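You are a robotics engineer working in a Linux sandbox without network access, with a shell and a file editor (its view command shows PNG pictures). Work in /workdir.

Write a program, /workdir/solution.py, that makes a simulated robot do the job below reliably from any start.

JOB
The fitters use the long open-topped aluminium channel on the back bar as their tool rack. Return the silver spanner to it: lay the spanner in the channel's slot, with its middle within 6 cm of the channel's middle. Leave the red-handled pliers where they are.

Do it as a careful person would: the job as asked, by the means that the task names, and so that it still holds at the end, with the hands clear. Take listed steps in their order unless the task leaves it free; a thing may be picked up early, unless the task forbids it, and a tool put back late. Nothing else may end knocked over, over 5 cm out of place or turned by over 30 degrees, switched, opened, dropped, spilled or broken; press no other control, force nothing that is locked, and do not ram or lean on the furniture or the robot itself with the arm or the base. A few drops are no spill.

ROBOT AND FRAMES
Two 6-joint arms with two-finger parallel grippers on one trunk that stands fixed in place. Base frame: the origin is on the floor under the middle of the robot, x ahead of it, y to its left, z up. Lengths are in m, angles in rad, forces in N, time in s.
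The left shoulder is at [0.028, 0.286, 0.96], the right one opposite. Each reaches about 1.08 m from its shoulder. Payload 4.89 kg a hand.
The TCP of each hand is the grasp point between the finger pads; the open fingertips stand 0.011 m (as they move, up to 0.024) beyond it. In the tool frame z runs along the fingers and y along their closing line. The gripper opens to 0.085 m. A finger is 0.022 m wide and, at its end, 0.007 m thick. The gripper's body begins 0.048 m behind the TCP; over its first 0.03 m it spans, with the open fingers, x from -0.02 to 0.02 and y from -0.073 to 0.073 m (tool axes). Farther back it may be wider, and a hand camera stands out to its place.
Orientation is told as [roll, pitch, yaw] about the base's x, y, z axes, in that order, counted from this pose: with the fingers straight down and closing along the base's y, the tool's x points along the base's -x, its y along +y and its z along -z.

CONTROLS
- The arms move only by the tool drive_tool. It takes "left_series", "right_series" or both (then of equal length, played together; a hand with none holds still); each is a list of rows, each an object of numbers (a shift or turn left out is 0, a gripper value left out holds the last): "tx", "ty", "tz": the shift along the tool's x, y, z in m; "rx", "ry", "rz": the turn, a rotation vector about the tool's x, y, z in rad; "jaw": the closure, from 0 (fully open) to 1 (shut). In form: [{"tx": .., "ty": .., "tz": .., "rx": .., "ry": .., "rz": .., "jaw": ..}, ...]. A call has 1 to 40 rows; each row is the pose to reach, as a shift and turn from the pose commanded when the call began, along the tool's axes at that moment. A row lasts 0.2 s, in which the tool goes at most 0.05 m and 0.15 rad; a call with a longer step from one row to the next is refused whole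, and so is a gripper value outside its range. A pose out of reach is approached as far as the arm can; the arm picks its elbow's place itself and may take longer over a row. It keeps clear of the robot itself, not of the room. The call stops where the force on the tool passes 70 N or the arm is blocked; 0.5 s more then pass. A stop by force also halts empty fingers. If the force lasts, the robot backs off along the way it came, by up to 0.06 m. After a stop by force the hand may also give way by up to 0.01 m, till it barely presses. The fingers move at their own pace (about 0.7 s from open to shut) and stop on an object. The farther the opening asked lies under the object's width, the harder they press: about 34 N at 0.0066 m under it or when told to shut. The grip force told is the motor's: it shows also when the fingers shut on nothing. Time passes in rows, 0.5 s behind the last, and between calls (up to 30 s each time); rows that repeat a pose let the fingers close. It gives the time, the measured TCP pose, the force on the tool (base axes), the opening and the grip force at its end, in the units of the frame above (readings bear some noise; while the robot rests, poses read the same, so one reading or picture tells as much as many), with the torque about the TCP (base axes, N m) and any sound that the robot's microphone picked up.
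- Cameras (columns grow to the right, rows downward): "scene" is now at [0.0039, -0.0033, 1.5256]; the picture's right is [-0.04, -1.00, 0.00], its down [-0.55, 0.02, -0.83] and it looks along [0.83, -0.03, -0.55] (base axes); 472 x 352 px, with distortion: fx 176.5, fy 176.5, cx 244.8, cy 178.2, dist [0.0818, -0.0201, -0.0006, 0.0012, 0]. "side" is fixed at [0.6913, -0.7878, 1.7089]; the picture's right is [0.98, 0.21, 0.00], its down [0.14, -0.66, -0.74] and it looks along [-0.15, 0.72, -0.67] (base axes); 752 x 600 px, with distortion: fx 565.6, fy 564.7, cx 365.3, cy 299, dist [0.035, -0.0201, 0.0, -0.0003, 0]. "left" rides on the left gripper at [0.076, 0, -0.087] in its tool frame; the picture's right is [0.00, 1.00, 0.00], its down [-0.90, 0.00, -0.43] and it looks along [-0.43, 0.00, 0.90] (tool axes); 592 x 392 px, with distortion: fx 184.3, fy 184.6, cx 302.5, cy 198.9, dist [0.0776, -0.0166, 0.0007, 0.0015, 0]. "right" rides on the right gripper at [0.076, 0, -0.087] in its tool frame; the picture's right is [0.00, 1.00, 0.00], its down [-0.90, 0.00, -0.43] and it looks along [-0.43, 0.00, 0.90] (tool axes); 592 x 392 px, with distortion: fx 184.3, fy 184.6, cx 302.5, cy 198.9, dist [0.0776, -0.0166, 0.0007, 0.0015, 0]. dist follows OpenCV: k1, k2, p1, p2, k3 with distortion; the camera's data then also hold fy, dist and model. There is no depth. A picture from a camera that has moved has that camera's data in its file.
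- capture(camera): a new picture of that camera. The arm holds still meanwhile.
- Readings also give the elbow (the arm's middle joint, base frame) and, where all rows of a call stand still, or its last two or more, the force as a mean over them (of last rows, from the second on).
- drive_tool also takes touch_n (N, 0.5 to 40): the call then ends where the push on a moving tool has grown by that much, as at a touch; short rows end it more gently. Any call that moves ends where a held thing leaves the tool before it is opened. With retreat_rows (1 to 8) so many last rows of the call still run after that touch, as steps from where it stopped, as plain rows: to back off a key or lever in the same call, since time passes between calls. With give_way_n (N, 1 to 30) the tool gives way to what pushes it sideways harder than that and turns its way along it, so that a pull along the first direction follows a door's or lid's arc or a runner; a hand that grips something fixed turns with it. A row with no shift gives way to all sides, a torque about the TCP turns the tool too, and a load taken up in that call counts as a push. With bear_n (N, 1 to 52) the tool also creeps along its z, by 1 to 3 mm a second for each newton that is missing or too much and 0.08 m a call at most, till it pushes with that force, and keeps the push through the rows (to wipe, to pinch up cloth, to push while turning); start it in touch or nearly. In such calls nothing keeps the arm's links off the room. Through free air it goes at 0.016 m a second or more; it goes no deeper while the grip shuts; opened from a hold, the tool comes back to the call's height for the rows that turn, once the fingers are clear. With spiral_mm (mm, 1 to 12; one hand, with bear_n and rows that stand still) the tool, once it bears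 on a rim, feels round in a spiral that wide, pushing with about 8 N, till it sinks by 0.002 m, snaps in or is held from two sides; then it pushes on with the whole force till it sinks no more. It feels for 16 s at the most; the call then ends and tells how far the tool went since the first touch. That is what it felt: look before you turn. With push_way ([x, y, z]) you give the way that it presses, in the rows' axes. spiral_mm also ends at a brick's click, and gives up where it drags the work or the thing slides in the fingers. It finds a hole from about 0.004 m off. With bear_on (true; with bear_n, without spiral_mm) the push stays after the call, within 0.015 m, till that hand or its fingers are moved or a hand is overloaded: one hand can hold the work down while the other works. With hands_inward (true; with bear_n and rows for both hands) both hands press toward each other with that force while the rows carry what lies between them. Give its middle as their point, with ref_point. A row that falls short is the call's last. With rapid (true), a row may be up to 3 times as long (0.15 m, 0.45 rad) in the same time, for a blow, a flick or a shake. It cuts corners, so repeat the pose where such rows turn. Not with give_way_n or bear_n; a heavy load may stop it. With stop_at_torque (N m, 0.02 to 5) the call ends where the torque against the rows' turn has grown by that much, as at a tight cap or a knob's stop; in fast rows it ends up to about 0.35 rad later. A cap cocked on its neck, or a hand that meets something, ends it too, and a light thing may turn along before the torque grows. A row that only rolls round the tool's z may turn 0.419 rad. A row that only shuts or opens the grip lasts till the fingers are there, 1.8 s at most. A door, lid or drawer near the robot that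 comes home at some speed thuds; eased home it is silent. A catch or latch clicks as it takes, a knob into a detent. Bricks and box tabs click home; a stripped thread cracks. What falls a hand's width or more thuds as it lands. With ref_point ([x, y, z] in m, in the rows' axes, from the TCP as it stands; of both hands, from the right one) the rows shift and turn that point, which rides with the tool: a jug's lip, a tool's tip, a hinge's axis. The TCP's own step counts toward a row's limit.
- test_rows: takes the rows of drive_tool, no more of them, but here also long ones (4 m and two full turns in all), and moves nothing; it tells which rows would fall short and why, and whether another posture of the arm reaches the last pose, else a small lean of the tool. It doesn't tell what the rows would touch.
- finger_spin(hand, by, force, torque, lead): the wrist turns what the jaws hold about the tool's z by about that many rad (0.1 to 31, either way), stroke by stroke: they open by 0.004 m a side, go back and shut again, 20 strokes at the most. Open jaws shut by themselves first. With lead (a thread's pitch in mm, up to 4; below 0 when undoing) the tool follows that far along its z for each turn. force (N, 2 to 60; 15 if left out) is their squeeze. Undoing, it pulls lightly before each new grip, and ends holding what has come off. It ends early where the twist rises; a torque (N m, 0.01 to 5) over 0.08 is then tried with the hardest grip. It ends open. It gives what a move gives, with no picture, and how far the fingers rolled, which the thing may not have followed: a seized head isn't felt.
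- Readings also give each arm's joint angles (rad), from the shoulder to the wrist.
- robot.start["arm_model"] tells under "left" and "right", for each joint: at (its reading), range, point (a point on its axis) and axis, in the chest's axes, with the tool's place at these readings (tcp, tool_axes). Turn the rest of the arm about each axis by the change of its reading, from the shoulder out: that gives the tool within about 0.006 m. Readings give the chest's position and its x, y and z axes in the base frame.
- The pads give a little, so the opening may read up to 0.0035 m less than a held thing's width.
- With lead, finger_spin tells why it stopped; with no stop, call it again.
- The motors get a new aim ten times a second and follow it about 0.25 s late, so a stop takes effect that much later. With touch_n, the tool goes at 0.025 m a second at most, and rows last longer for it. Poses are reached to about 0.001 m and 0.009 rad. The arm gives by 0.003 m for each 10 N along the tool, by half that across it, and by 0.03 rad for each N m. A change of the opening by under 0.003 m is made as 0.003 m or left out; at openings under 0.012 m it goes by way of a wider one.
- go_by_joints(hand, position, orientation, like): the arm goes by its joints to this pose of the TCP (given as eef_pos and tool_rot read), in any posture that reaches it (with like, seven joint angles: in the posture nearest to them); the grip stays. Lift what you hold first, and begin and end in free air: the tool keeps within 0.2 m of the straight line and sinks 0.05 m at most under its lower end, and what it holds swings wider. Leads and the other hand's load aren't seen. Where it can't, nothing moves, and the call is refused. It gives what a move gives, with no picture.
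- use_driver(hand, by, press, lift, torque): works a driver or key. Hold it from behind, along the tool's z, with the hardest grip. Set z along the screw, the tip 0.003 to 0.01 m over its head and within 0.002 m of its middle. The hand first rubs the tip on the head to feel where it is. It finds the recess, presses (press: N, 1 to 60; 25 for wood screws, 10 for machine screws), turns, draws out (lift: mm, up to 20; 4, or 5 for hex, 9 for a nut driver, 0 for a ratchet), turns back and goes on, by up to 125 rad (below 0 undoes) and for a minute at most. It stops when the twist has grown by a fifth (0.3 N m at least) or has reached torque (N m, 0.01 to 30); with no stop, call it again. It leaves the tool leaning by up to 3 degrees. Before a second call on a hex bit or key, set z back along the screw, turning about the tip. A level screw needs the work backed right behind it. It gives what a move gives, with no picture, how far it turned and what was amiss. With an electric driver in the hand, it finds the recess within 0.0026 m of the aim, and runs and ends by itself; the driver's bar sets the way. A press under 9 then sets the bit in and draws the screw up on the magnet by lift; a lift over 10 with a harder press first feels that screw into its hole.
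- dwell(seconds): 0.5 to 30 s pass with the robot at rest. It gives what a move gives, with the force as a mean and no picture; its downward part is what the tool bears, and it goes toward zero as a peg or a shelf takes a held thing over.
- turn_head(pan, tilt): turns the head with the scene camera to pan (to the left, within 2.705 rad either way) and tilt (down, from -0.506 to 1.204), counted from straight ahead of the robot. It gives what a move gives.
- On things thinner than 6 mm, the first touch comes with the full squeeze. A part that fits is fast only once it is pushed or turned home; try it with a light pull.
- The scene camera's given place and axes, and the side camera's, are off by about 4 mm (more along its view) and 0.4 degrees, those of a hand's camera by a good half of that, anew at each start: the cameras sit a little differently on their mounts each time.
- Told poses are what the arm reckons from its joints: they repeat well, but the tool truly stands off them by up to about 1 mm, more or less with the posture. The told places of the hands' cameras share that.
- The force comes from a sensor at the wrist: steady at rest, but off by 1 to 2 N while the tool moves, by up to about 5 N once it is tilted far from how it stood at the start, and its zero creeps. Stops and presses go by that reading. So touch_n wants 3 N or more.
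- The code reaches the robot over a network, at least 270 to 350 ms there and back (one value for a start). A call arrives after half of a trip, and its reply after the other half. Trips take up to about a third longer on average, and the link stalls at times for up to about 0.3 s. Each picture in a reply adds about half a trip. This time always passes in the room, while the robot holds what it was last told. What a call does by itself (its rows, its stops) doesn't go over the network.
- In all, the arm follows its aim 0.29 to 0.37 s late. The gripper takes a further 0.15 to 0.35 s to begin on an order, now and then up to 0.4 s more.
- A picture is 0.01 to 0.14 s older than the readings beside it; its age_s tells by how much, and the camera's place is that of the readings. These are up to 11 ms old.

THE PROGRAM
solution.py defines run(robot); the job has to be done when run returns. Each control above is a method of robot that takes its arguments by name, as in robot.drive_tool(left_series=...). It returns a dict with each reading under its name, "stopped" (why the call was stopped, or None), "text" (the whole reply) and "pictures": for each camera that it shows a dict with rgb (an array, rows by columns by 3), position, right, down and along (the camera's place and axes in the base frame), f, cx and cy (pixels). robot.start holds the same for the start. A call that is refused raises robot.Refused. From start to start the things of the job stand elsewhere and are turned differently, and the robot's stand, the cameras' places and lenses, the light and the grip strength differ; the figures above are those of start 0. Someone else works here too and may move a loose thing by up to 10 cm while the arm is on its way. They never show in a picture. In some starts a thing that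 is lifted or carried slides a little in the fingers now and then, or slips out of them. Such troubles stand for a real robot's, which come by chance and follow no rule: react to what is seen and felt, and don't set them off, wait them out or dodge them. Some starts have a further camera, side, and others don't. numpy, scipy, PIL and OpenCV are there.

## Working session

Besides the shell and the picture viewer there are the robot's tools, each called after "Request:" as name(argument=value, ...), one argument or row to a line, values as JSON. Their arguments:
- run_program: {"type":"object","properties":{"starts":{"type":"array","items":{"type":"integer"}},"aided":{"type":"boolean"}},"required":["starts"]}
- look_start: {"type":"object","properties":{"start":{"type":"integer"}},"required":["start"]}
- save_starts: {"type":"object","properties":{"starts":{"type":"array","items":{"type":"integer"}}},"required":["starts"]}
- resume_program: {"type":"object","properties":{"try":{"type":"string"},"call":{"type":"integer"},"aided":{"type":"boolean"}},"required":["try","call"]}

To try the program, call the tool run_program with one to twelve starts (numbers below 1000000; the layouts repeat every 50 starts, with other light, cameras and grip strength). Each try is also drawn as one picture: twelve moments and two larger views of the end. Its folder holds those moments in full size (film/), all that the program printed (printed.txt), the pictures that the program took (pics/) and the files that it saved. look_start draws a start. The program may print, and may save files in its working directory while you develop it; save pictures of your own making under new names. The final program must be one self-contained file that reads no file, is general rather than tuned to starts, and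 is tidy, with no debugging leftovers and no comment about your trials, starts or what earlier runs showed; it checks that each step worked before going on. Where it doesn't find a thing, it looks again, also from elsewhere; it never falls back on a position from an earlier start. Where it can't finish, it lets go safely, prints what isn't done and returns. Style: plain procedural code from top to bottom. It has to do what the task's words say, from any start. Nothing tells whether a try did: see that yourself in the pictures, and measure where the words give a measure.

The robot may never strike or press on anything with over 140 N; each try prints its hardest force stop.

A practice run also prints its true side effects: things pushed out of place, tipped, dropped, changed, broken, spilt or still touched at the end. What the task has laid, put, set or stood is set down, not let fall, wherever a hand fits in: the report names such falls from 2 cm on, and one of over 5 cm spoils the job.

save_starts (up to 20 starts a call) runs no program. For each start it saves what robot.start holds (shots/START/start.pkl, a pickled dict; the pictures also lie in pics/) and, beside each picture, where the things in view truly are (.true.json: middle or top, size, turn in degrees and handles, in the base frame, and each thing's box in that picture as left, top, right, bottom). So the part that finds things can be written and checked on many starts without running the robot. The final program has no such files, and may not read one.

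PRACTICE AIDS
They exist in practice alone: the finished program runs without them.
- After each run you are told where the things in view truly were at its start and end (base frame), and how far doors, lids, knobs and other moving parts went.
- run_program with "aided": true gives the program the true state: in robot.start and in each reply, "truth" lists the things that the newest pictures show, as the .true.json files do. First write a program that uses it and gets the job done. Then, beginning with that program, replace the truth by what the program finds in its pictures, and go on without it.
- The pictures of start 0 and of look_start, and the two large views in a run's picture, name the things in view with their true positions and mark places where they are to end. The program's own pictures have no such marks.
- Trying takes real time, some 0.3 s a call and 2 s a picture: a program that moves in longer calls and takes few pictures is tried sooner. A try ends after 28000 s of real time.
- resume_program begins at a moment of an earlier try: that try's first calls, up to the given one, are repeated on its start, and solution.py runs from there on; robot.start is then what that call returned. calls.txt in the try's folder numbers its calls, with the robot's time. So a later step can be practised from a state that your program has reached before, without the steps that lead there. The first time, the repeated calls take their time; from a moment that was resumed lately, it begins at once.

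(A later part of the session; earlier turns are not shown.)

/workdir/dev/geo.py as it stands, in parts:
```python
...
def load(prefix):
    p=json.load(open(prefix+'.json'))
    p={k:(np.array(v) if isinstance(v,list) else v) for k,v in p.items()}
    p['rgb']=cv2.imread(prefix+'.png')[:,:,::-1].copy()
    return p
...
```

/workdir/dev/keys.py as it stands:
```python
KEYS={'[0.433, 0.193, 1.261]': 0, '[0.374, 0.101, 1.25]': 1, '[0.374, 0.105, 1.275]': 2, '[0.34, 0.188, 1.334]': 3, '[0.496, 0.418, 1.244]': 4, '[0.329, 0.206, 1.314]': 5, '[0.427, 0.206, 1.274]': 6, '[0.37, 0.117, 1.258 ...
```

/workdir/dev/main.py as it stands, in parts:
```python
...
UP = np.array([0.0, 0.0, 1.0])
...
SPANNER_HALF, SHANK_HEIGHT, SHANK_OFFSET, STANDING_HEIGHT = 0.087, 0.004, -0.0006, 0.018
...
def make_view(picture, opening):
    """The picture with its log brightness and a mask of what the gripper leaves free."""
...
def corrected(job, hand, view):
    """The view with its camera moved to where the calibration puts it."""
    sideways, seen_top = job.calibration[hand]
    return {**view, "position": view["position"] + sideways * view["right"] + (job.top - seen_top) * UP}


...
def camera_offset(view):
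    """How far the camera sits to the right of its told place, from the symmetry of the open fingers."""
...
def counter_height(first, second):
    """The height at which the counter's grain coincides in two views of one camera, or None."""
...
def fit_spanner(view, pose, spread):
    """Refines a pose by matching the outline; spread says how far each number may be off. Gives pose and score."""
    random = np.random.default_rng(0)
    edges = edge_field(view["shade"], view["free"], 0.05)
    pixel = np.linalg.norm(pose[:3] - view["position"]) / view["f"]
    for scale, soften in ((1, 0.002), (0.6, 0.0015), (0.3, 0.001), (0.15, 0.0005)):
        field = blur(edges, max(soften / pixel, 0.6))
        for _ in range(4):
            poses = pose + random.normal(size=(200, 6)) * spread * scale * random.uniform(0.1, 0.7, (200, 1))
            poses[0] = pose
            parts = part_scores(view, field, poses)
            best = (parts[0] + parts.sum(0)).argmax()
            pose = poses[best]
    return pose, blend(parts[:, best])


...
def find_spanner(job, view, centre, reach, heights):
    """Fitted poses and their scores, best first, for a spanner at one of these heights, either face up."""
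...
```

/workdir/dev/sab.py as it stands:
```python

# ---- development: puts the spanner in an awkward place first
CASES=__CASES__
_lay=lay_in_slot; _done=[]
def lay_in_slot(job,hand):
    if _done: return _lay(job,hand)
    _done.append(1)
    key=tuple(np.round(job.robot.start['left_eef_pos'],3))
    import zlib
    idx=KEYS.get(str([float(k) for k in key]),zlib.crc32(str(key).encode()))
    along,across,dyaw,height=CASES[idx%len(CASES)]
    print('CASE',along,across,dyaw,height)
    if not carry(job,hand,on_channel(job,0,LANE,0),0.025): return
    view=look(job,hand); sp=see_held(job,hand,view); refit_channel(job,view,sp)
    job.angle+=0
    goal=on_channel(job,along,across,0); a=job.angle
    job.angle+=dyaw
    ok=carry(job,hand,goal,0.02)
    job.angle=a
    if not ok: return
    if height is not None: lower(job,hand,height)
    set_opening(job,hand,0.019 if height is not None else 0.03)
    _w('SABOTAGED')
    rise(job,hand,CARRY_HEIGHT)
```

View /workdir/runs/020_start33/film.png

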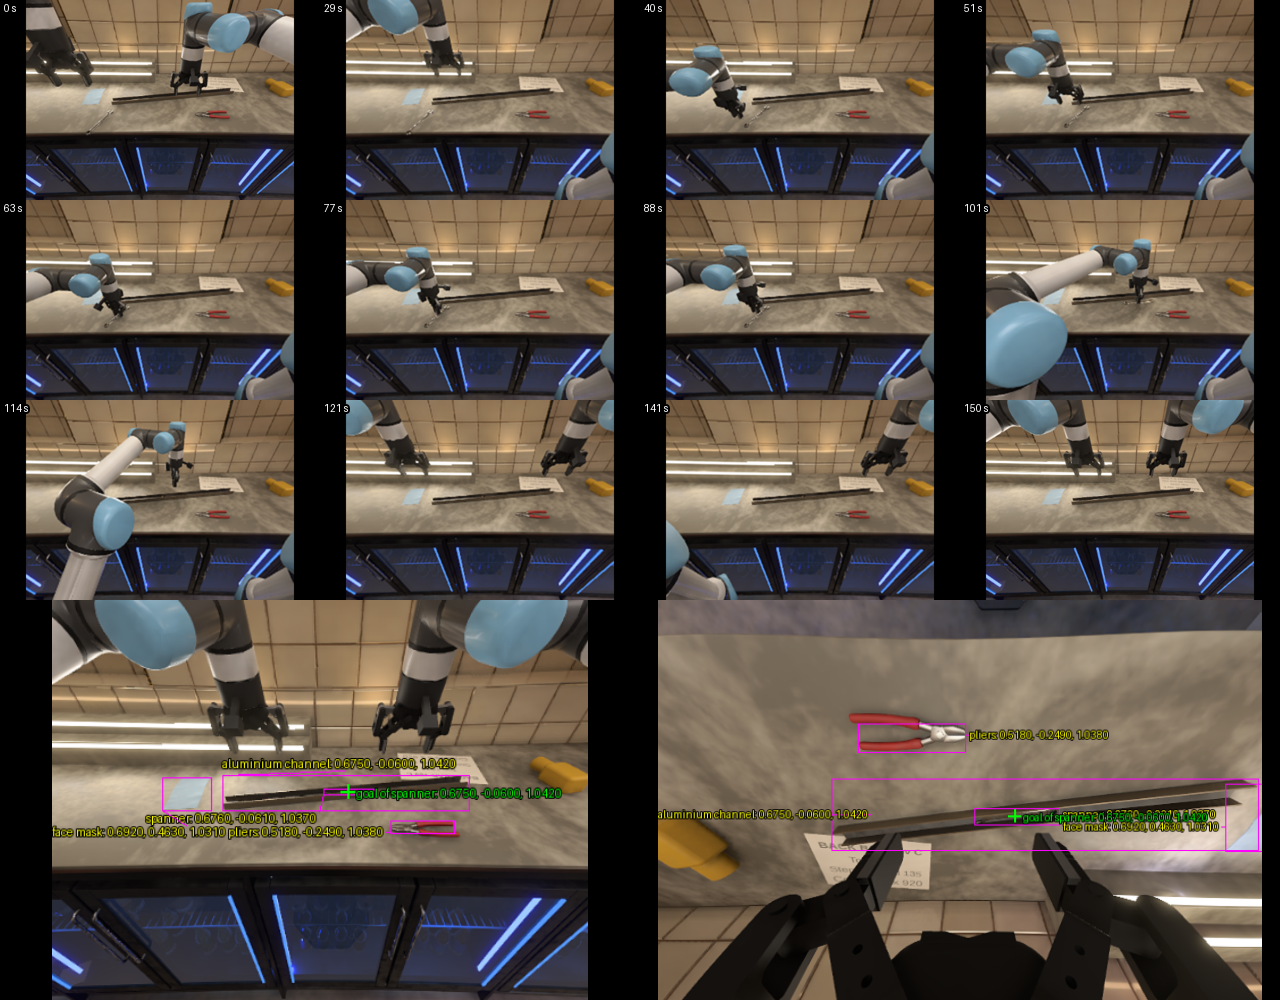

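```bash
cd /workdir; cat > dev/mont.py <<'EOF'
import sys, glob, cv2, numpy as np, os
out, run = sys.argv[1], sys.argv[2]
lo, hi = (int(sys.argv[3]), int(sys.argv[4])) if len(sys.argv) > 3 else (1, 999)
fs = [f for f in sorted(glob.glob(f'runs/{run}/pics/*.png')) if lo <= int(os.path.basename(f)[:3]) <= hi]
ims = []
for f in fs:
    im = cv2.resize(cv2.imread(f), (370, 245), interpolation=cv2.INTER_AREA)
    cv2.putText(im, os.path.basename(f)[:-4], (4, 16), 0, 0.55, (0, 255, 255), 2)
    ims.append(im)
n = 5
while len(ims) % n: ims.append(np.zeros_like(ims[0]))
cv2.imwrite(out, np.vstack([np.hstack(ims[i:i+n]) for i in range(0, len(ims), n)]))
print(len(fs))
EOF
python3 dev/mont.py view/m33.png 020_start33; python3 dev/mont.py view/m32.png 020_start32; python3 dev/mont.py view/m39.png 020_start39; paste - - - - < runs/020_start33/calls.txt
```

```text
27
36
20
1 1.7 s drive_tool	2 4.0 s drive_tool	3 4.4 s capture	4 4.9 s capture
5 7.1 s drive_tool	6 9.0 s drive_tool	7 9.4 s capture	8 9.9 s capture
9 28.7 s drive_tool	10 34.5 s drive_tool	11 35.8 s drive_tool	12 36.1 s capture
13 40.3 s drive_tool	14 40.7 s capture	15 43.1 s drive_tool	16 43.5 s capture
17 51.0 s drive_tool	18 52.7 s drive_tool	19 53.1 s capture	20 57.5 s drive_tool
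21 57.8 s capture	22 59.7 s drive_tool	23 62.3 s drive_tool	24 62.7 s capture
25 64.6 s drive_tool	26 66.3 s drive_tool	27 68.4 s drive_tool	28 68.8 s capture
29 76.8 s drive_tool	30 78.4 s drive_tool	31 78.7 s capture	32 80.5 s drive_tool
33 82.8 s drive_tool	34 83.1 s capture	35 87.6 s drive_tool	36 88.0 s capture
37 89.6 s drive_tool	38 92.6 s drive_tool	39 93.0 s capture	40 95.6 s drive_tool
41 97.6 s drive_tool	42 101.5 s drive_tool	43 101.8 s capture	44 104.2 s drive_tool
45 104.6 s capture	46 107.7 s drive_tool	47 108.1 s capture	48 110.6 s drive_tool
49 112.1 s drive_tool	50 114.1 s drive_tool	51 118.3 s drive_tool	52 121.0 s drive_tool
53 121.4 s capture	54 122.0 s capture	55 123.9 s drive_tool	56 125.8 s drive_tool
57 126.1 s capture	58 126.6 s capture	59 131.2 s drive_tool	60 135.5 s drive_tool
61 135.9 s capture	62 141.5 s drive_tool	63 144.2 s drive_tool	64 144.6 s capture
65 145.1 s capture	66 147.1 s drive_tool	67 148.9 s drive_tool	68 149.3 s capture
69 149.8 s capture			
```

View /workdir/view/m33.png

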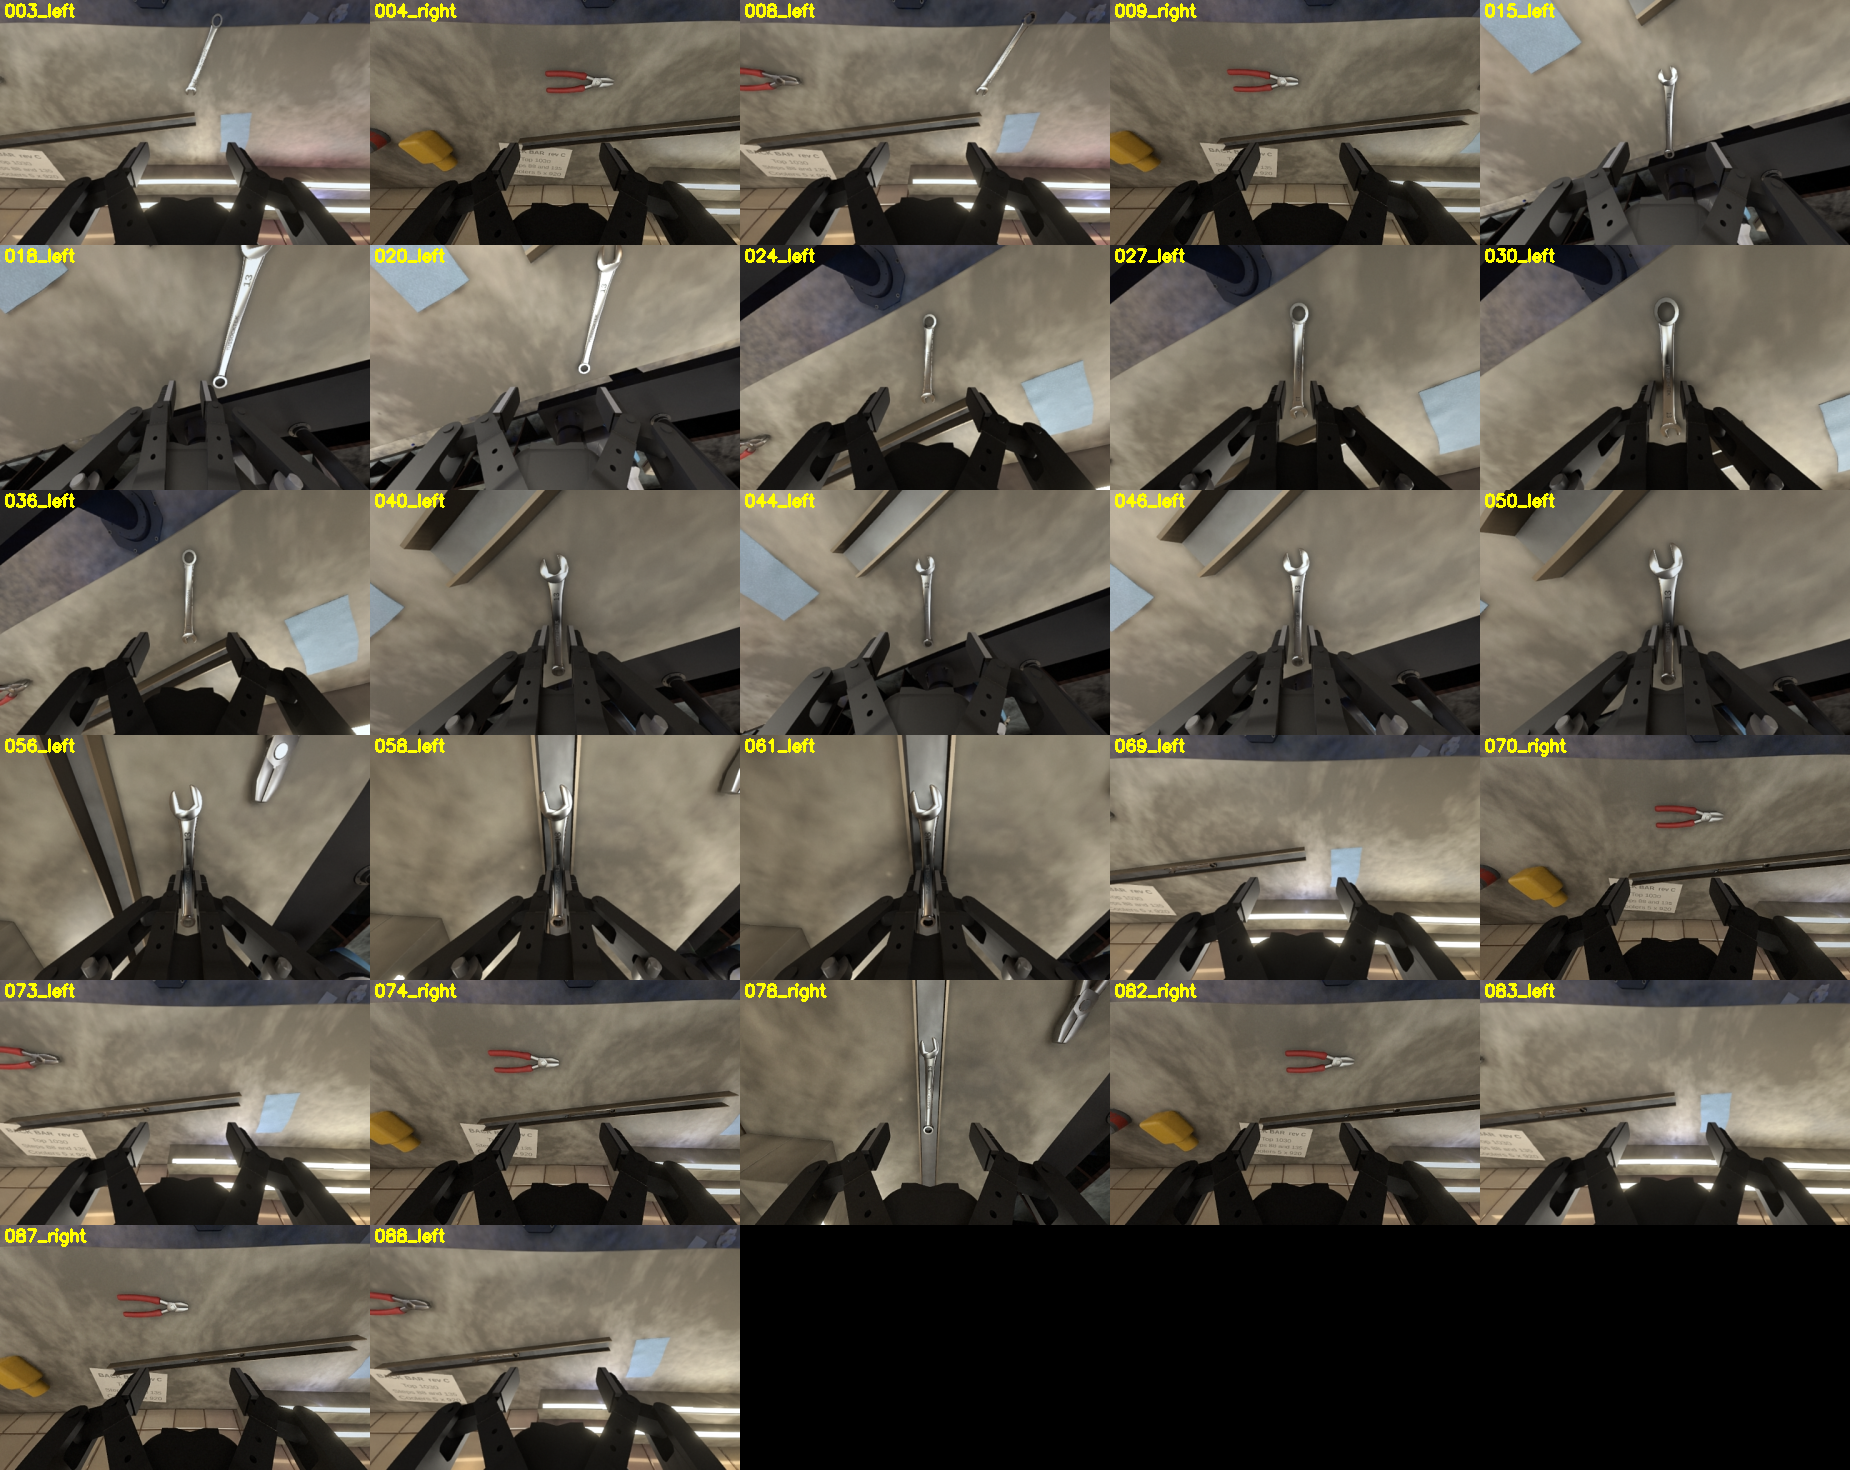

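View /workdir/view/m32.png

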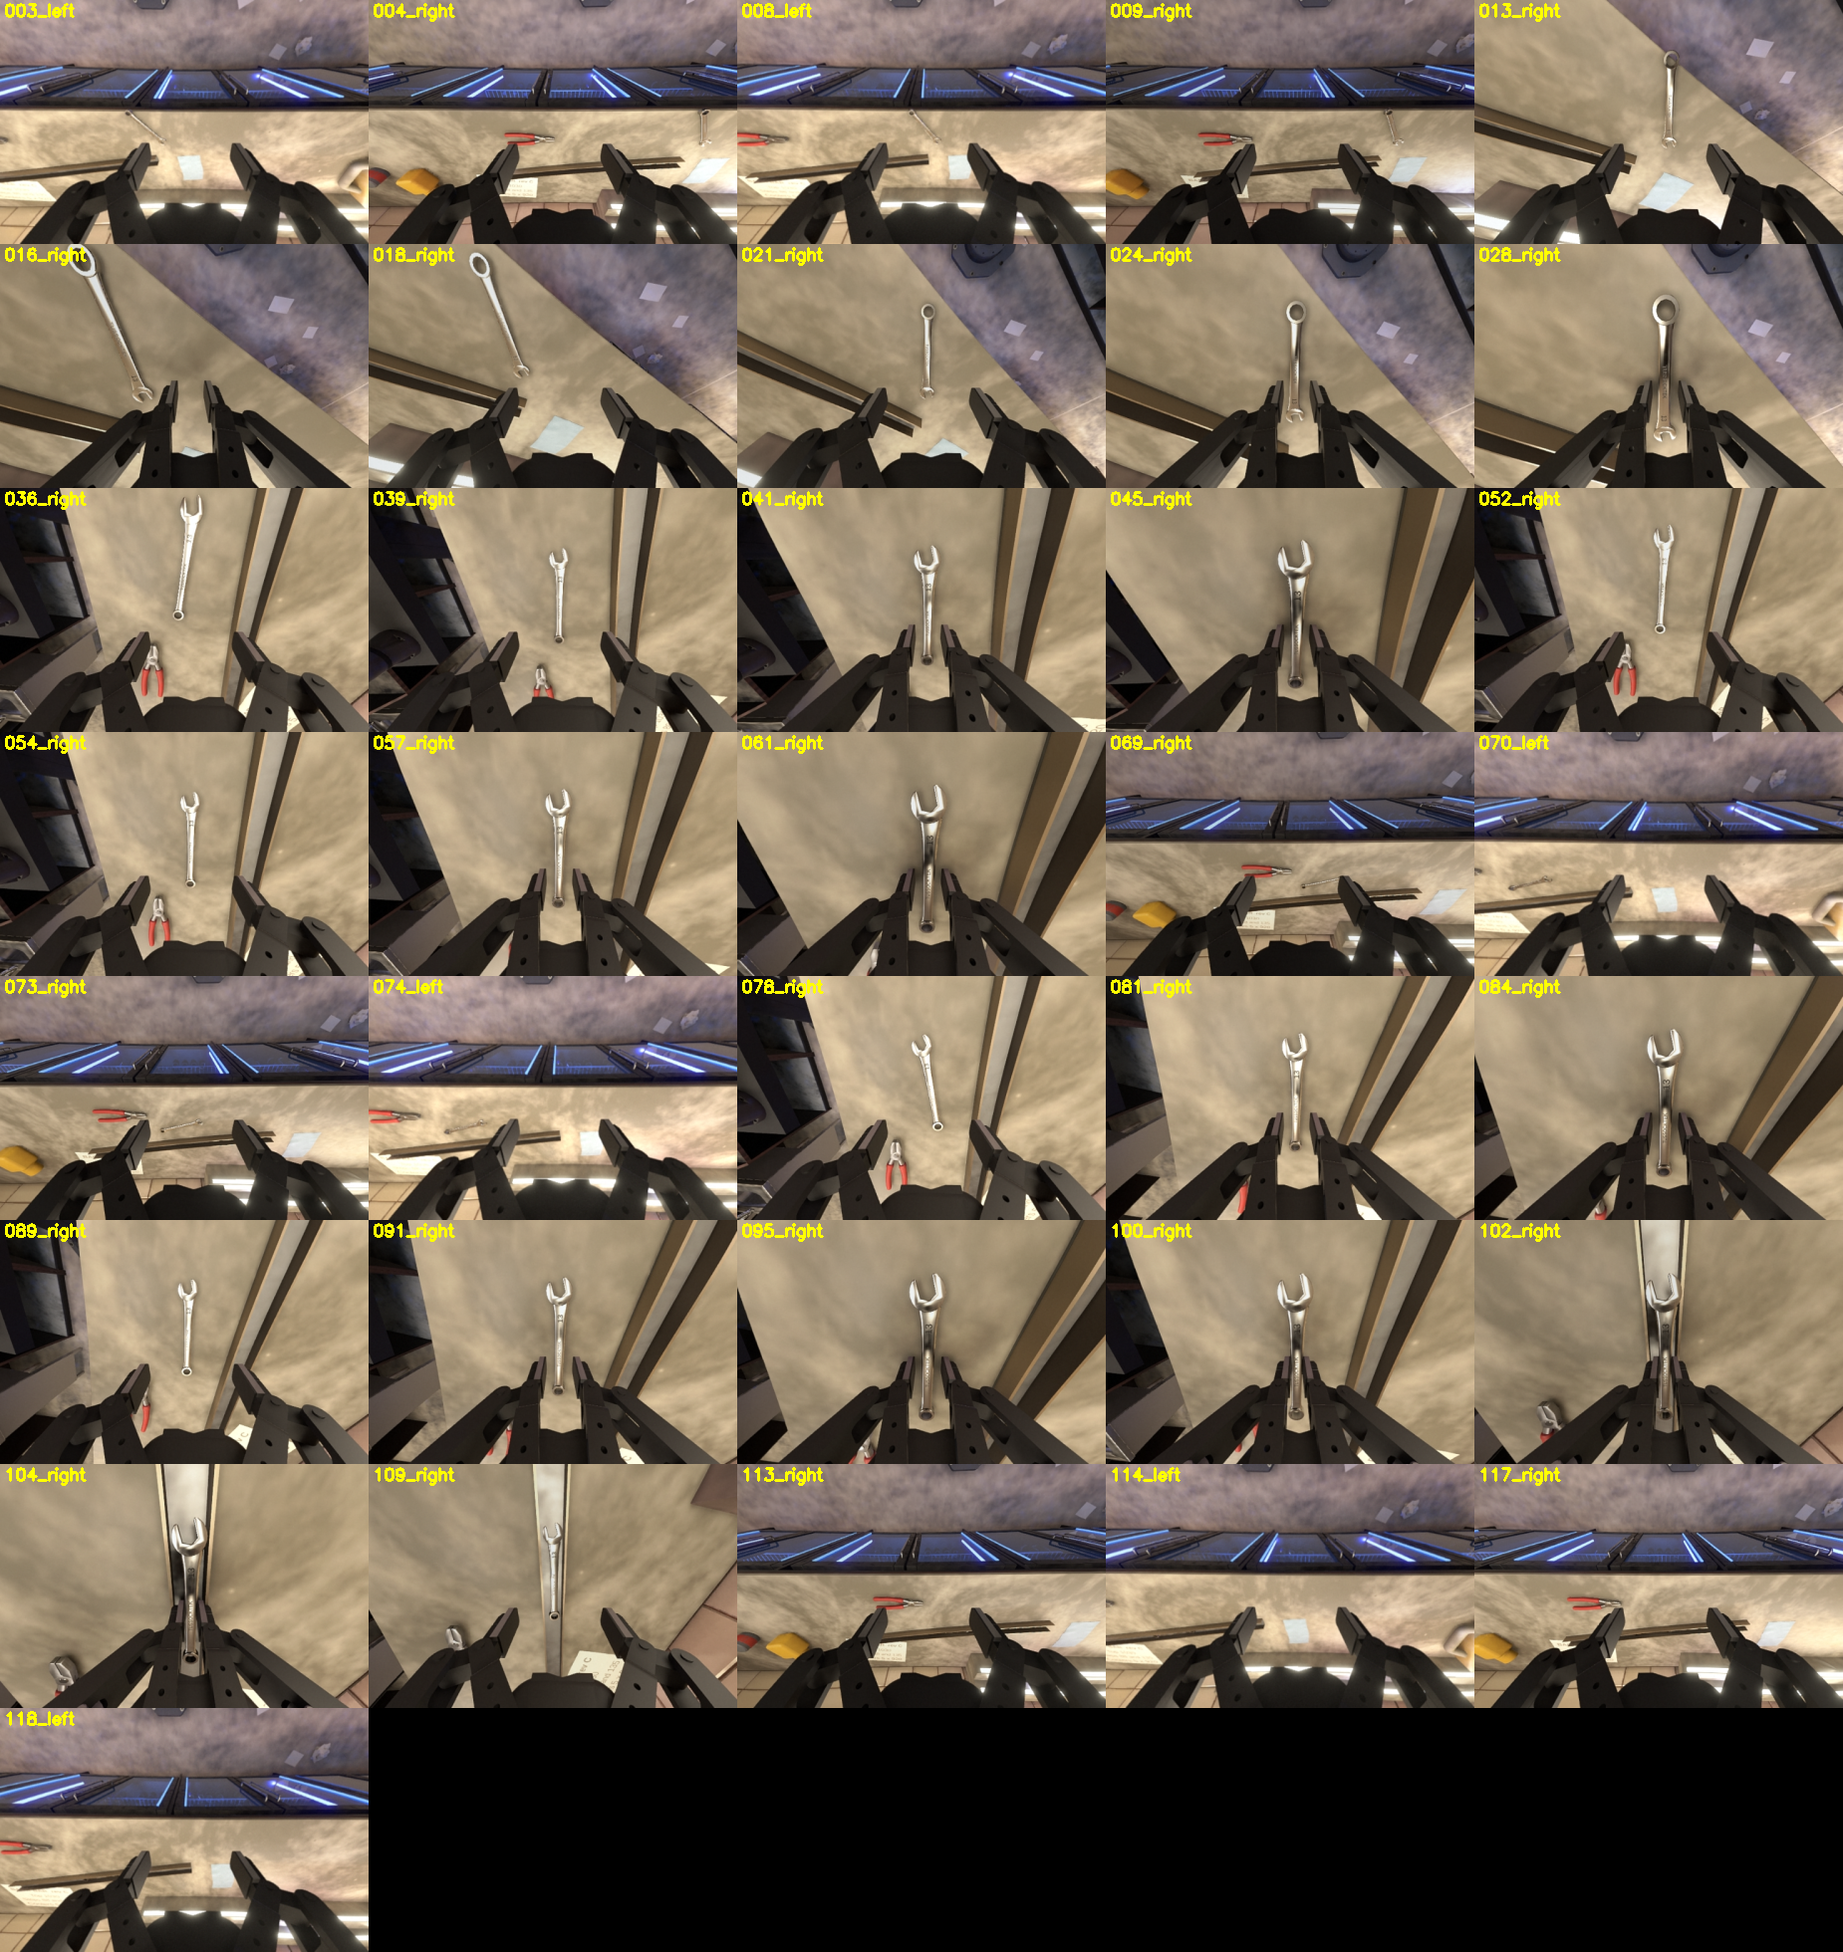

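View /workdir/view/m39.png

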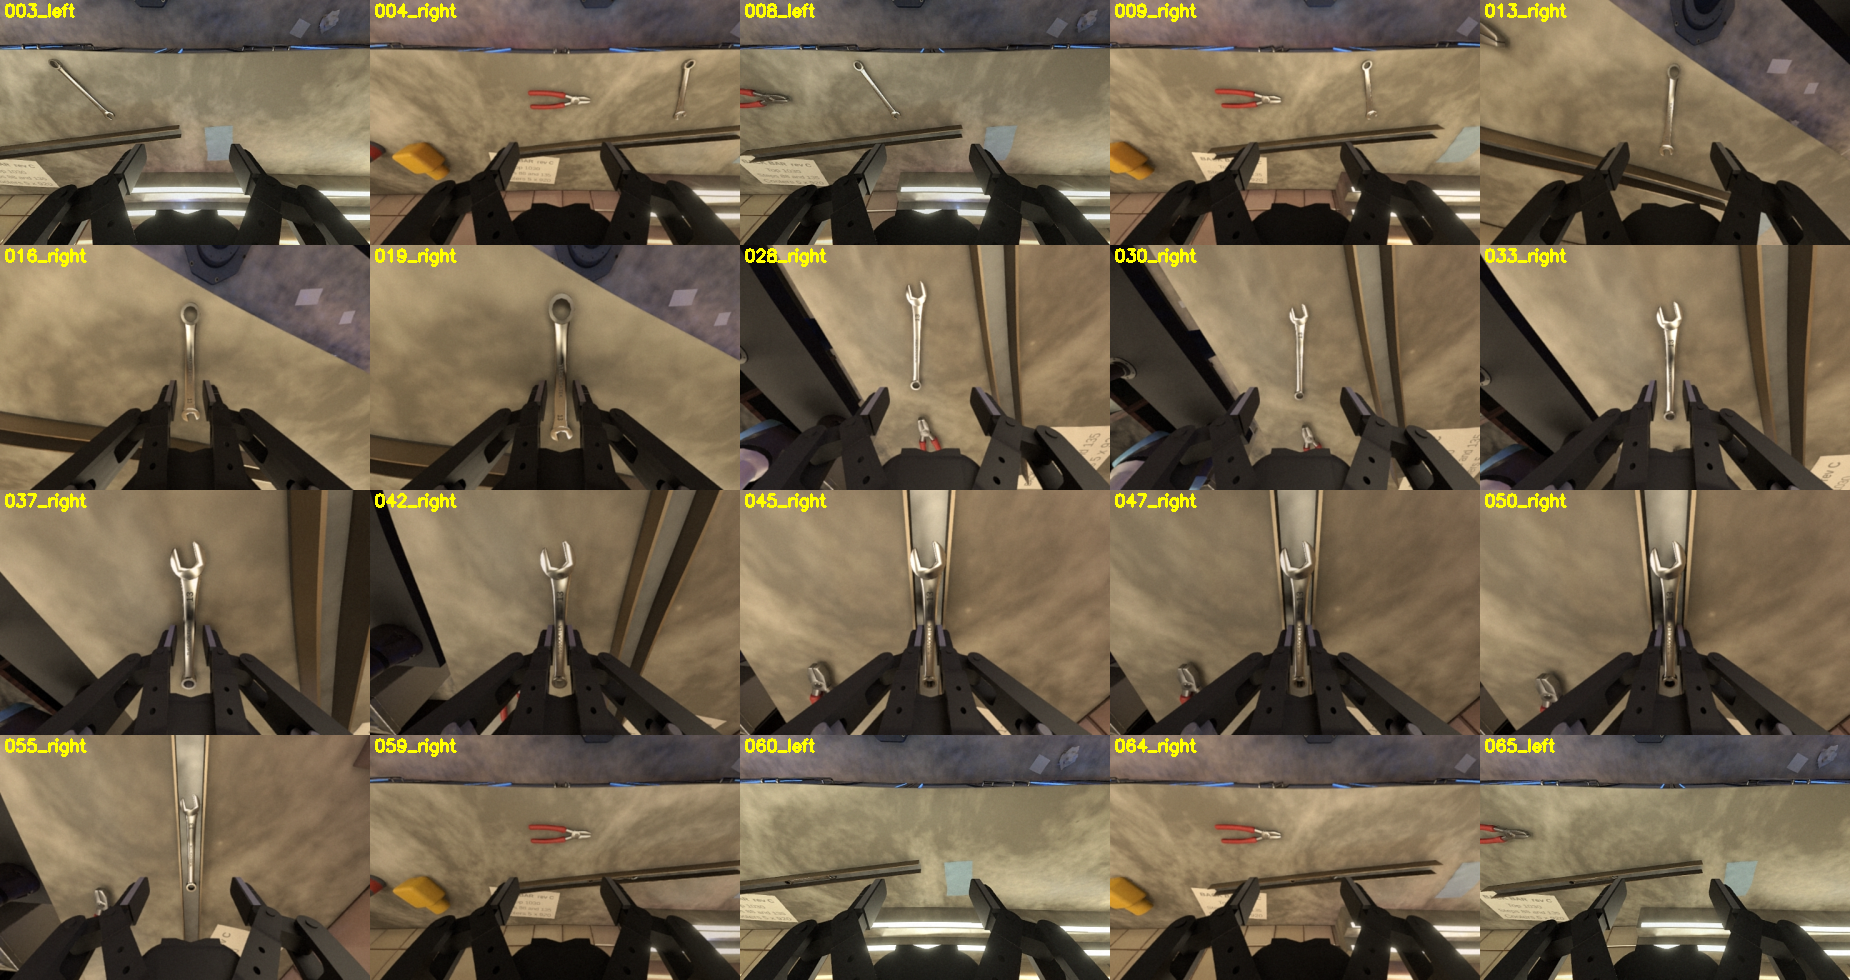

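```bash
cd /workdir; cat dev/mk.sh; ls dev; cat dev/sum.py | head -60; for n in 027 030 036 040 044 046 050; do python3 -c "
import json;d=json.load(open('runs/020_start33/pics/${n}_left.json'));print('$n',d['position'],d['along'])"; done
```

```text
#!/bin/bash
cd /workdir
if [ -z "$1" ]; then cat dev/main.py dev/tail.py > solution.py; else (cat dev/main.py dev/tail.py dev/keys.py; sed "s/__CASES__/$1/" dev/sab.py) > solution.py; fi
python3 -c "import solution"
aided1.py
data.py
explore1.py
explore2.py
geo.py
keys.py
main.py
main_v1.py
main_v2.py
mk.sh
mks.sh
mont.py
relay.py
resume.py
sab.py
stress.py
sum.py
t1.py
t10.py
t11.py
t12.py
t13.py
t14.py
t15.py
t16.py
t17.py
t18.py
t2.py
t3.py
t4.py
t5.py
t6.py
t7.py
t8.py
t9.py
tail.py
vis.py
import sys,glob,re
for d in sorted(glob.glob('/workdir/runs/%s_start*'%sys.argv[1]),key=lambda d:int(d.split('start')[1])):
    L=open(d+'/trace.txt').read().splitlines()
    ev=[]
    for l in L:
        if 'held thing left' in l: ev.append('SLIP')
        elif l.startswith('pick_up'): ev.append('pick' if l.split('->')[1].strip()=='True' else 'nopick')
        elif l.startswith('inspect') and l.rstrip().endswith('None'): ev.append('lost')
        elif l.startswith('refit') and '-> False' in l: ev.append('norefit')
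        elif l.startswith('see_held') and '-> None' in l: ev.append('notheld')
        elif l.startswith('slot_misses'): ev.append('m')
        elif l.startswith(('let_go','drag','push','tip_over')): ev.append(l.split('(')[0]+('!' if '-> False' in l else ''))
        elif l.startswith('find_channel'): ev.append('S' if 'None' not in l.split('->')[1] else 'NOCHANNEL')
        elif l.startswith('counter_height') and 'None' in l: ev.append('NOTOP')
        elif l.startswith('set_opening') and '0.0178' in l.split('->')[0]: ev.append('release')
        elif l.startswith('move') and '-> False' in l and 'changed by as m' not in l: ev.append('STOP:'+l[-60:])
    print(d.split('/')[-1],' '.join(ev))
027 [0.4385, 0.2871, 1.1732] [0.3875, -0.1847, -0.9031]
030 [0.4403, 0.2892, 1.1404] [0.3809, -0.2022, -0.9022]
036 [0.439, 0.2873, 1.2222] [0.3892, -0.1923, -0.9009]
040 [0.5732, 0.2182, 1.1586] [-0.38, 0.2032, -0.9024]
044 [0.5733, 0.2187, 1.2222] [-0.3847, 0.1963, -0.9019]
046 [0.569, 0.2235, 1.173] [-0.3824, 0.1894, -0.9044]
050 [0.5675, 0.2242, 1.1412] [-0.3824, 0.19, -0.9042]
```

```bash
cd /workdir; cat dev/tail.py; cp dev/main.py dev/main_v3.py; dev/mk.sh ""
```

```text
# ---- development logging
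import pickle as _pk, time as _tm
_LOG=[]; _F=[]; _T={}
def _fmt(x):
    if isinstance(x,np.ndarray): return np.array2string(x,precision=4,suppress_small=True,max_line_width=200) if x.size<10 else 'arr'
    if isinstance(x,(float,np.floating)): return '%.4f'%x
    if isinstance(x,(tuple,list)): return '('+', '.join(_fmt(i) for i in x[:3])+(' ..' if len(x)>3 else '')+')'
    if isinstance(x,(dict,SimpleNamespace)): return '.'
    return str(x)
def _w(s): _F.append(s)
def _trace(name,extra=None):
    f=globals()[name]
    def g(*a,**k):
        r=f(*a,**k)
        _w('%s(%s) -> %s %s'%(name,', '.join(_fmt(i) for i in a if _fmt(i)!='.'),_fmt(r),extra(a,r) if extra else ''))
        return r
    globals()[name]=g
def _st(a,r):
    j,h=a[0],a[1]; R=j.readings
    return '| t %s tip %s open %s F %s %s'%(R['time_s'],_fmt(hand_pose(j,h).tip),R[h+'_opening'],R[h+'_wrist_force'],(R['stopped'] or '')[:75])
for _n in ('move','set_opening'): _trace(_n,_st)
for _n in ('counter_height','camera_offset','find_channel','find_spanner','inspect','plan_grip','pick_up','slot_misses','lay_in_slot','bare_spot','lies_in_slot','let_go','drag_sideways','tip_over','find_standing','push_to_middle','touch_down'):
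    if _n in globals(): _trace(_n)
_trace('refit_channel',lambda a,r:_fmt(a[0].middle)+' %.2f top %.4f'%(np.degrees(a[0].angle),a[0].top))
_trace('see_held',lambda a,r:'grip '+_fmt(a[0].grip.middle)+_fmt(a[0].grip.axes[:,0]))
def take_view(job,hand):
    r=job.robot.capture(camera=hand)
    for t in r.get('truth') or []: _T[t['name']]=t
    st={k:v for k,v in job.readings.items() if k not in('pictures','text','truth')}
    _LOG.append(dict(tag='survey' if job.hand is None else 'close',hand=hand,pic=r['pictures'][hand],truth=dict(_T),state=st,top=job.top,cal=job.calibration))
    s=_T.get('spanner')
    _w('PIC %d %s'%(len(_LOG)-1,hand)+(' TRUE %s %s tilt %s'%(s['centre'],s['yaw'],s['tilt']) if s else ''))
    return make_view(r['pictures'][hand],job.readings[hand+'_opening'])
_run=run
def run(robot):
    t=_tm.process_time()
    try: _run(robot)
    finally:
        _pk.dump(_LOG,open('log.pkl','wb')); open('trace.txt','w').write('\n'.join(_F)+'\n')
        print('pics',len(_LOG),'picks',sum(l.startswith('pick_up') for l in _F),'slips',sum('held thing left' in l for l in _F),'cpu %.0f'%(_tm.process_time()-t))
```

Request:
run_program(
  starts=[33],
  aided=true,
)

```text
start 33: the program ran to its end; ended at 114 s after 56 calls; force stops 0; side effects: none; picture: runs/021_start33/film.png
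truly, at the start (base frame, m): spanner middle [0.464, 0.33, 1.034], turned -19.0 degrees; aluminium channel middle [0.675, -0.06, 1.042], turned 8.0 degrees; pliers middle [0.518, -0.249, 1.038], turned 90.0 degrees
truly, at the end (base frame, m): spanner middle [0.676, -0.056, 1.037], turned -81.0 degrees; aluminium channel middle [0.675, -0.06, 1.042], turned 8.0 degrees; pliers middle [0.518, -0.249, 1.038], turned 90.0 degrees; face mask middle [0.692, 0.463, 1.031], its own corners [[0.611, 0.402, 1.031], [0.783, 0.426, 1.031], [0.774, 0.52, 1.031], [0.602, 0.495, 1.032]], 100% lying open
The spanner slipped out of the fingers; looking for it again.
Done: the spanner lies in the slot, 0.5 cm from the channel's middle.
pics 22 picks 3 slips 1 cpu 20
```

```bash
cd /workdir; cp dev/main.py solution.py; cat runs/020_start33/pics/027_left.json; cat > dev/t19.py <<'EOF'
import sys, json, numpy as np, cv2
sys.path.insert(0,'/workdir/dev')
from main import *
np.set_printoptions(precision=4, suppress=True, linewidth=200)
def load(n, hand, opening, run='020_start33'):
    d=json.load(open(f'/workdir/runs/{run}/pics/{n}_{hand}.json'))
    p={k:(np.array(v) if isinstance(v,list) else v) for k,v in d.items()}
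    p['f']=p.get('f',p.get('fx'))
    p['rgb']=cv2.imread(f'/workdir/runs/{run}/pics/{n}_{hand}.png')[...,::-1]
    return make_view(p,opening)
V={'left':[load('003','left',.085),load('008','left',.085)],'right':[load('004','right',.085),load('009','right',.085)]}
tops={h:counter_height(*V[h]) for h in V}
job=SimpleNamespace(top=np.mean(list(tops.values())))
job.calibration={h:(np.mean([camera_offset(v) for v in V[h]]),tops[h]) for h in V}
print(tops,job.calibration)
L=lambda n,o: corrected(job,'left',load(n,'left',o))
sp=[0.006, 0.006, 0.004, 0.05, 0.03, 0]
if __name__=='__main__':
    g=np.array([0.51,0.255,job.top,0,0,0])
    for a,bs in (('024',('027','030')),('036',('040',)),('044',('046','050'))):
        fits=find_spanner(job,L(a,.085),g,0.15,[SHANK_HEIGHT,0.016,0.028])
        for f in fits[:4]: print(a,*f)
        s=fits[0][0]
        for b in bs:
            s,sc=fit_spanner(L(b,.029),s,sp); print('   ',b,s,sc)
EOF
python3 dev/t19.py
```

```text
{"position": [0.4385, 0.2871, 1.1732], "right": [0.4368, 0.8996, 0.0035], "down": [0.8117, -0.3959, 0.4293], "along": [0.3875, -0.1847, -0.9031], "f": 184.3, "cx": 302.5, "cy": 198.9, "fy": 184.6, "dist": [0.0776, -0.0166, 0.0007, 0.0015, 0], "model": "radial", "age_s": 0.019}{'left': np.float64(1.0241331664897175), 'right': np.float64(1.0265292758366475)} {'left': (np.float64(0.0015735214324471003), np.float64(1.0241331664897175)), 'right': (np.float64(-0.00037981551817687937), np.float64(1.0265292758366475))}
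024 [0.5073 0.2543 1.0295 5.8269 0.017  3.1416] 0.4080936163207699
024 [ 0.5075  0.2542  1.0263  5.8274 -0.0195  3.1416] 0.40497936718957145
024 [ 0.5072  0.2538  1.0248  5.8069 -0.0042  0.    ] 0.395621874359817
024 [ 0.5074  0.2538  1.022   5.8072 -0.031   0.    ] 0.38944679290117645
    027 [0.5064 0.2531 1.0276 5.8046 0.0013 3.1416] 0.3386221485721553
    030 [0.5063 0.253  1.026  5.8028 0.03   3.1416] 0.34252806809543324
036 [ 0.5047  0.2538  1.0132  5.8013 -0.0514  3.1416] 0.4319558090435027
036 [ 0.5066  0.2542  1.0225  5.8055 -0.0493  0.    ] 0.4234002330979503
036 [ 0.5049  0.2551  1.0171  5.8078 -0.1694  0.    ] 0.42080810152123377
036 [0.5067 0.2541 1.0277 5.806  0.0276 0.    ] 0.409713460242303
    040 [ 0.5017  0.2586  1.0221  5.8213 -0.0156  3.1416] 0.21128757110281868
044 [ 0.5019  0.2586  1.033   5.8127 -0.0373  0.    ] 0.5248001510076571
044 [0.5015 0.2588 1.0294 5.8142 0.0022 0.    ] 0.5203596593468912
044 [0.5013 0.2589 1.0319 5.8319 0.0454 3.1416] 0.43014215585244797
044 [0.5015 0.2589 1.0346 5.8315 0.0126 3.1416] 0.4246100185462794
    046 [ 0.5012  0.2584  1.0328  5.8187 -0.0278  0.    ] 0.5486487188492766
    050 [ 0.5006  0.258   1.0304  5.8246 -0.001   0.    ] 0.5032236272881901
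```

```bash
cd /workdir; cat > dev/t20.py <<'EOF'
import glob,re,numpy as np
np.set_printoptions(precision=1,suppress=True,linewidth=200)
tops=[];zs=[];ztop=[]
for d in sorted(glob.glob('runs/01[4-8]_start*')+glob.glob('runs/021_start*')):
    L=open(d+'/trace.txt').read().splitlines()
    t=[float(l.split('->')[1]) for l in L if l.startswith('counter_height') and 'None' not in l]
    tops.append(np.mean(t[-2:])); top=tops[-1]
    for l in L:
        m=re.search(r'top (\d\.\d+)',l)
        if m: top=float(m.group(1))
        if l.startswith('inspect') and 'None' not in l.split('->')[1]:
            v=np.array(l.split('->')[1].strip(' []').split(),float); zs.append(v[2]); ztop.append(v[2]-top)
print('top err mm',np.sort(np.array(tops)-1.03)*1000)
print('z-1.034 mm',np.sort(np.array(zs)-1.034)*1000)
print('z-top mm',np.sort(ztop)*1000)
EOF
python3 dev/t20.py
```

```text
top err mm [-5.6 -4.4 -4.1 -3.9 -3.9 -3.8 -3.5 -3.2 -2.7 -2.6 -2.6 -2.6 -2.4 -2.3 -1.8 -1.8 -1.8 -1.7 -1.6 -1.6 -1.4 -1.1 -1.1 -1.  -1.  -0.9 -0.7 -0.6 -0.6 -0.5 -0.5 -0.4 -0.2 -0.   0.1  0.3  0.3  0.6  0.7
  0.8  1.1  1.6  2.2  2.3  2.4  3.2  3.4]
z-1.034 mm [-12.3  -7.4  -6.4  -4.   -3.9  -3.5  -3.1  -2.7  -2.   -2.   -1.7  -1.6  -1.6  -1.5  -1.3  -1.3  -1.2  -1.1  -0.8  -0.8  -0.6  -0.6  -0.5  -0.4  -0.3  -0.2   0.    0.    0.1   0.1   0.1   0.2   0.2
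   0.3   0.4   0.4   0.6   0.6   0.6   0.7   0.8   0.8   0.9   0.9   1.    1.2   1.3   1.6   1.6   1.7   1.8   1.8   1.9   1.9   1.9   2.3   2.3   2.4   2.4   2.4   2.6   2.8   2.8   2.8   2.9   2.9
   2.9   2.9   3.1   3.1   3.1   3.2   3.2   3.2   3.3   3.5   3.6   3.6   3.6   3.7   3.7   3.7   3.7   3.8   3.9   3.9   4.    4.    4.1   4.1   4.3   4.5   4.5   4.7   4.7   4.8   5.1   5.2   5.3
   5.4   5.5   5.6   5.7   5.7   5.8   5.8   6.    6.1   6.2   6.2   6.3   6.9   6.9   6.9   7.    7.1   7.2   7.2   7.5   8.4   9.5   9.6   9.9  12.9  13.3  13.9  16.7  16.8  16.8  19.1  19.2]
z-top mm [-3.9  0.   1.8  2.2  2.5  2.7  2.7  3.1  3.2  3.3  3.7  3.8  4.   4.1  4.1  4.2  4.2  4.4  4.5  4.5  4.6  4.6  4.6  4.6  4.7  4.7  4.9  4.9  4.9  4.9  5.   5.1  5.1  5.2  5.2  5.2  5.2  5.4  5.5
  5.7  5.7  5.8  5.8  5.8  6.   6.   6.1  6.1  6.1  6.3  6.4  6.4  6.5  6.5  6.6  6.6  6.7  6.7  6.8  6.9  6.9  7.   7.1  7.1  7.1  7.1  7.1  7.1  7.2  7.2  7.3  7.3  7.5  7.5  7.5  7.6  7.6  7.6
  7.6  7.7  7.9  7.9  7.9  7.9  8.   8.   8.1  8.2  8.4  8.6  8.6  8.6  8.7  8.7  8.8  8.9  9.   9.2  9.4  9.5  9.5  9.6  9.6  9.7  9.8  9.9  9.9 10.1 10.3 10.3 10.3 10.4 10.5 10.5 10.8 10.8 10.9
 11.  11.6 12.3 13.  13.1 13.5 16.7 17.3 18.7 19.4 20.6 21.2 22.2 22.6]
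```

```bash
cd /workdir; python3 - <<'EOF'
p='dev/main.py'; s=open(p).read()
a='''    """The view with its camera moved to where the calibration puts it."""
    sideways, seen_top = job.calibration[hand]
    return {**view, "position": view["position"] + sideways * view["right"] + (job.top - seen_top) * UP}
'''
b='''    """The view with its camera moved to where the calibration puts it, and with the counter's height."""
    sideways, seen_top = job.calibration[hand]
    position = view["position"] + sideways * view["right"] + (job.top - seen_top) * UP
    return {**view, "position": position, "top": job.top}
'''
assert s.count(a)==1; s=s.replace(a,b)
a='''            poses[0] = pose
'''
b='''            poses[0] = pose
            poses[:, 2] = np.maximum(poses[:, 2], view["top"] + SHANK_HEIGHT)
'''
assert s.count(a)==1; s=s.replace(a,b)
open(p,'w').write(s)
EOF
python3 dev/t19.py; dev/mk.sh ""
```

```text
{'left': np.float64(1.0241331664897175), 'right': np.float64(1.0265292758366475)} {'left': (np.float64(0.0015735214324471003), np.float64(1.0241331664897175)), 'right': (np.float64(-0.00037981551817687937), np.float64(1.0265292758366475))}
024 [0.5074 0.2543 1.0294 5.8269 0.0211 3.1416] 0.4069747569745548
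024 [0.5075 0.2544 1.0297 5.8287 0.0237 3.1416] 0.4068121730790179
024 [ 0.5072  0.2543  1.0293  5.8145 -0.0037  0.    ] 0.39139392993755867
024 [0.5068 0.2542 1.0293 5.8084 0.0296 0.    ] 0.3857366996642605
    027 [0.5064 0.2531 1.0293 5.8059 0.0167 3.1416] 0.34134830176829173
    030 [0.5063 0.2532 1.0293 5.803  0.0648 3.1416] 0.3357264359644865
036 [0.5071 0.2545 1.0293 5.8258 0.0149 3.1416] 0.4127580868635743
036 [0.507  0.2546 1.0294 5.8254 0.0146 3.1416] 0.4124173252160348
036 [0.5067 0.2541 1.0293 5.8064 0.0428 0.    ] 0.40729517604357995
036 [0.5067 0.2541 1.0293 5.8062 0.0435 0.    ] 0.40728774546701096
    040 [0.5008 0.2583 1.0333 5.8388 0.0242 3.1416] 0.3799010331839804
044 [ 0.5019  0.2586  1.033   5.8127 -0.0373  0.    ] 0.5248001510076571
044 [ 0.5018  0.2587  1.032   5.8142 -0.0253  0.    ] 0.5247285823161206
044 [0.5014 0.2589 1.0323 5.832  0.0411 3.1416] 0.43173989994315914
044 [0.5015 0.2589 1.0346 5.8315 0.0126 3.1416] 0.4246100185462794
    046 [ 0.5012  0.2584  1.0328  5.8187 -0.0278  0.    ] 0.5486487188492766
    050 [ 0.5006  0.258   1.0304  5.8246 -0.001   0.    ] 0.5032236272881901
```

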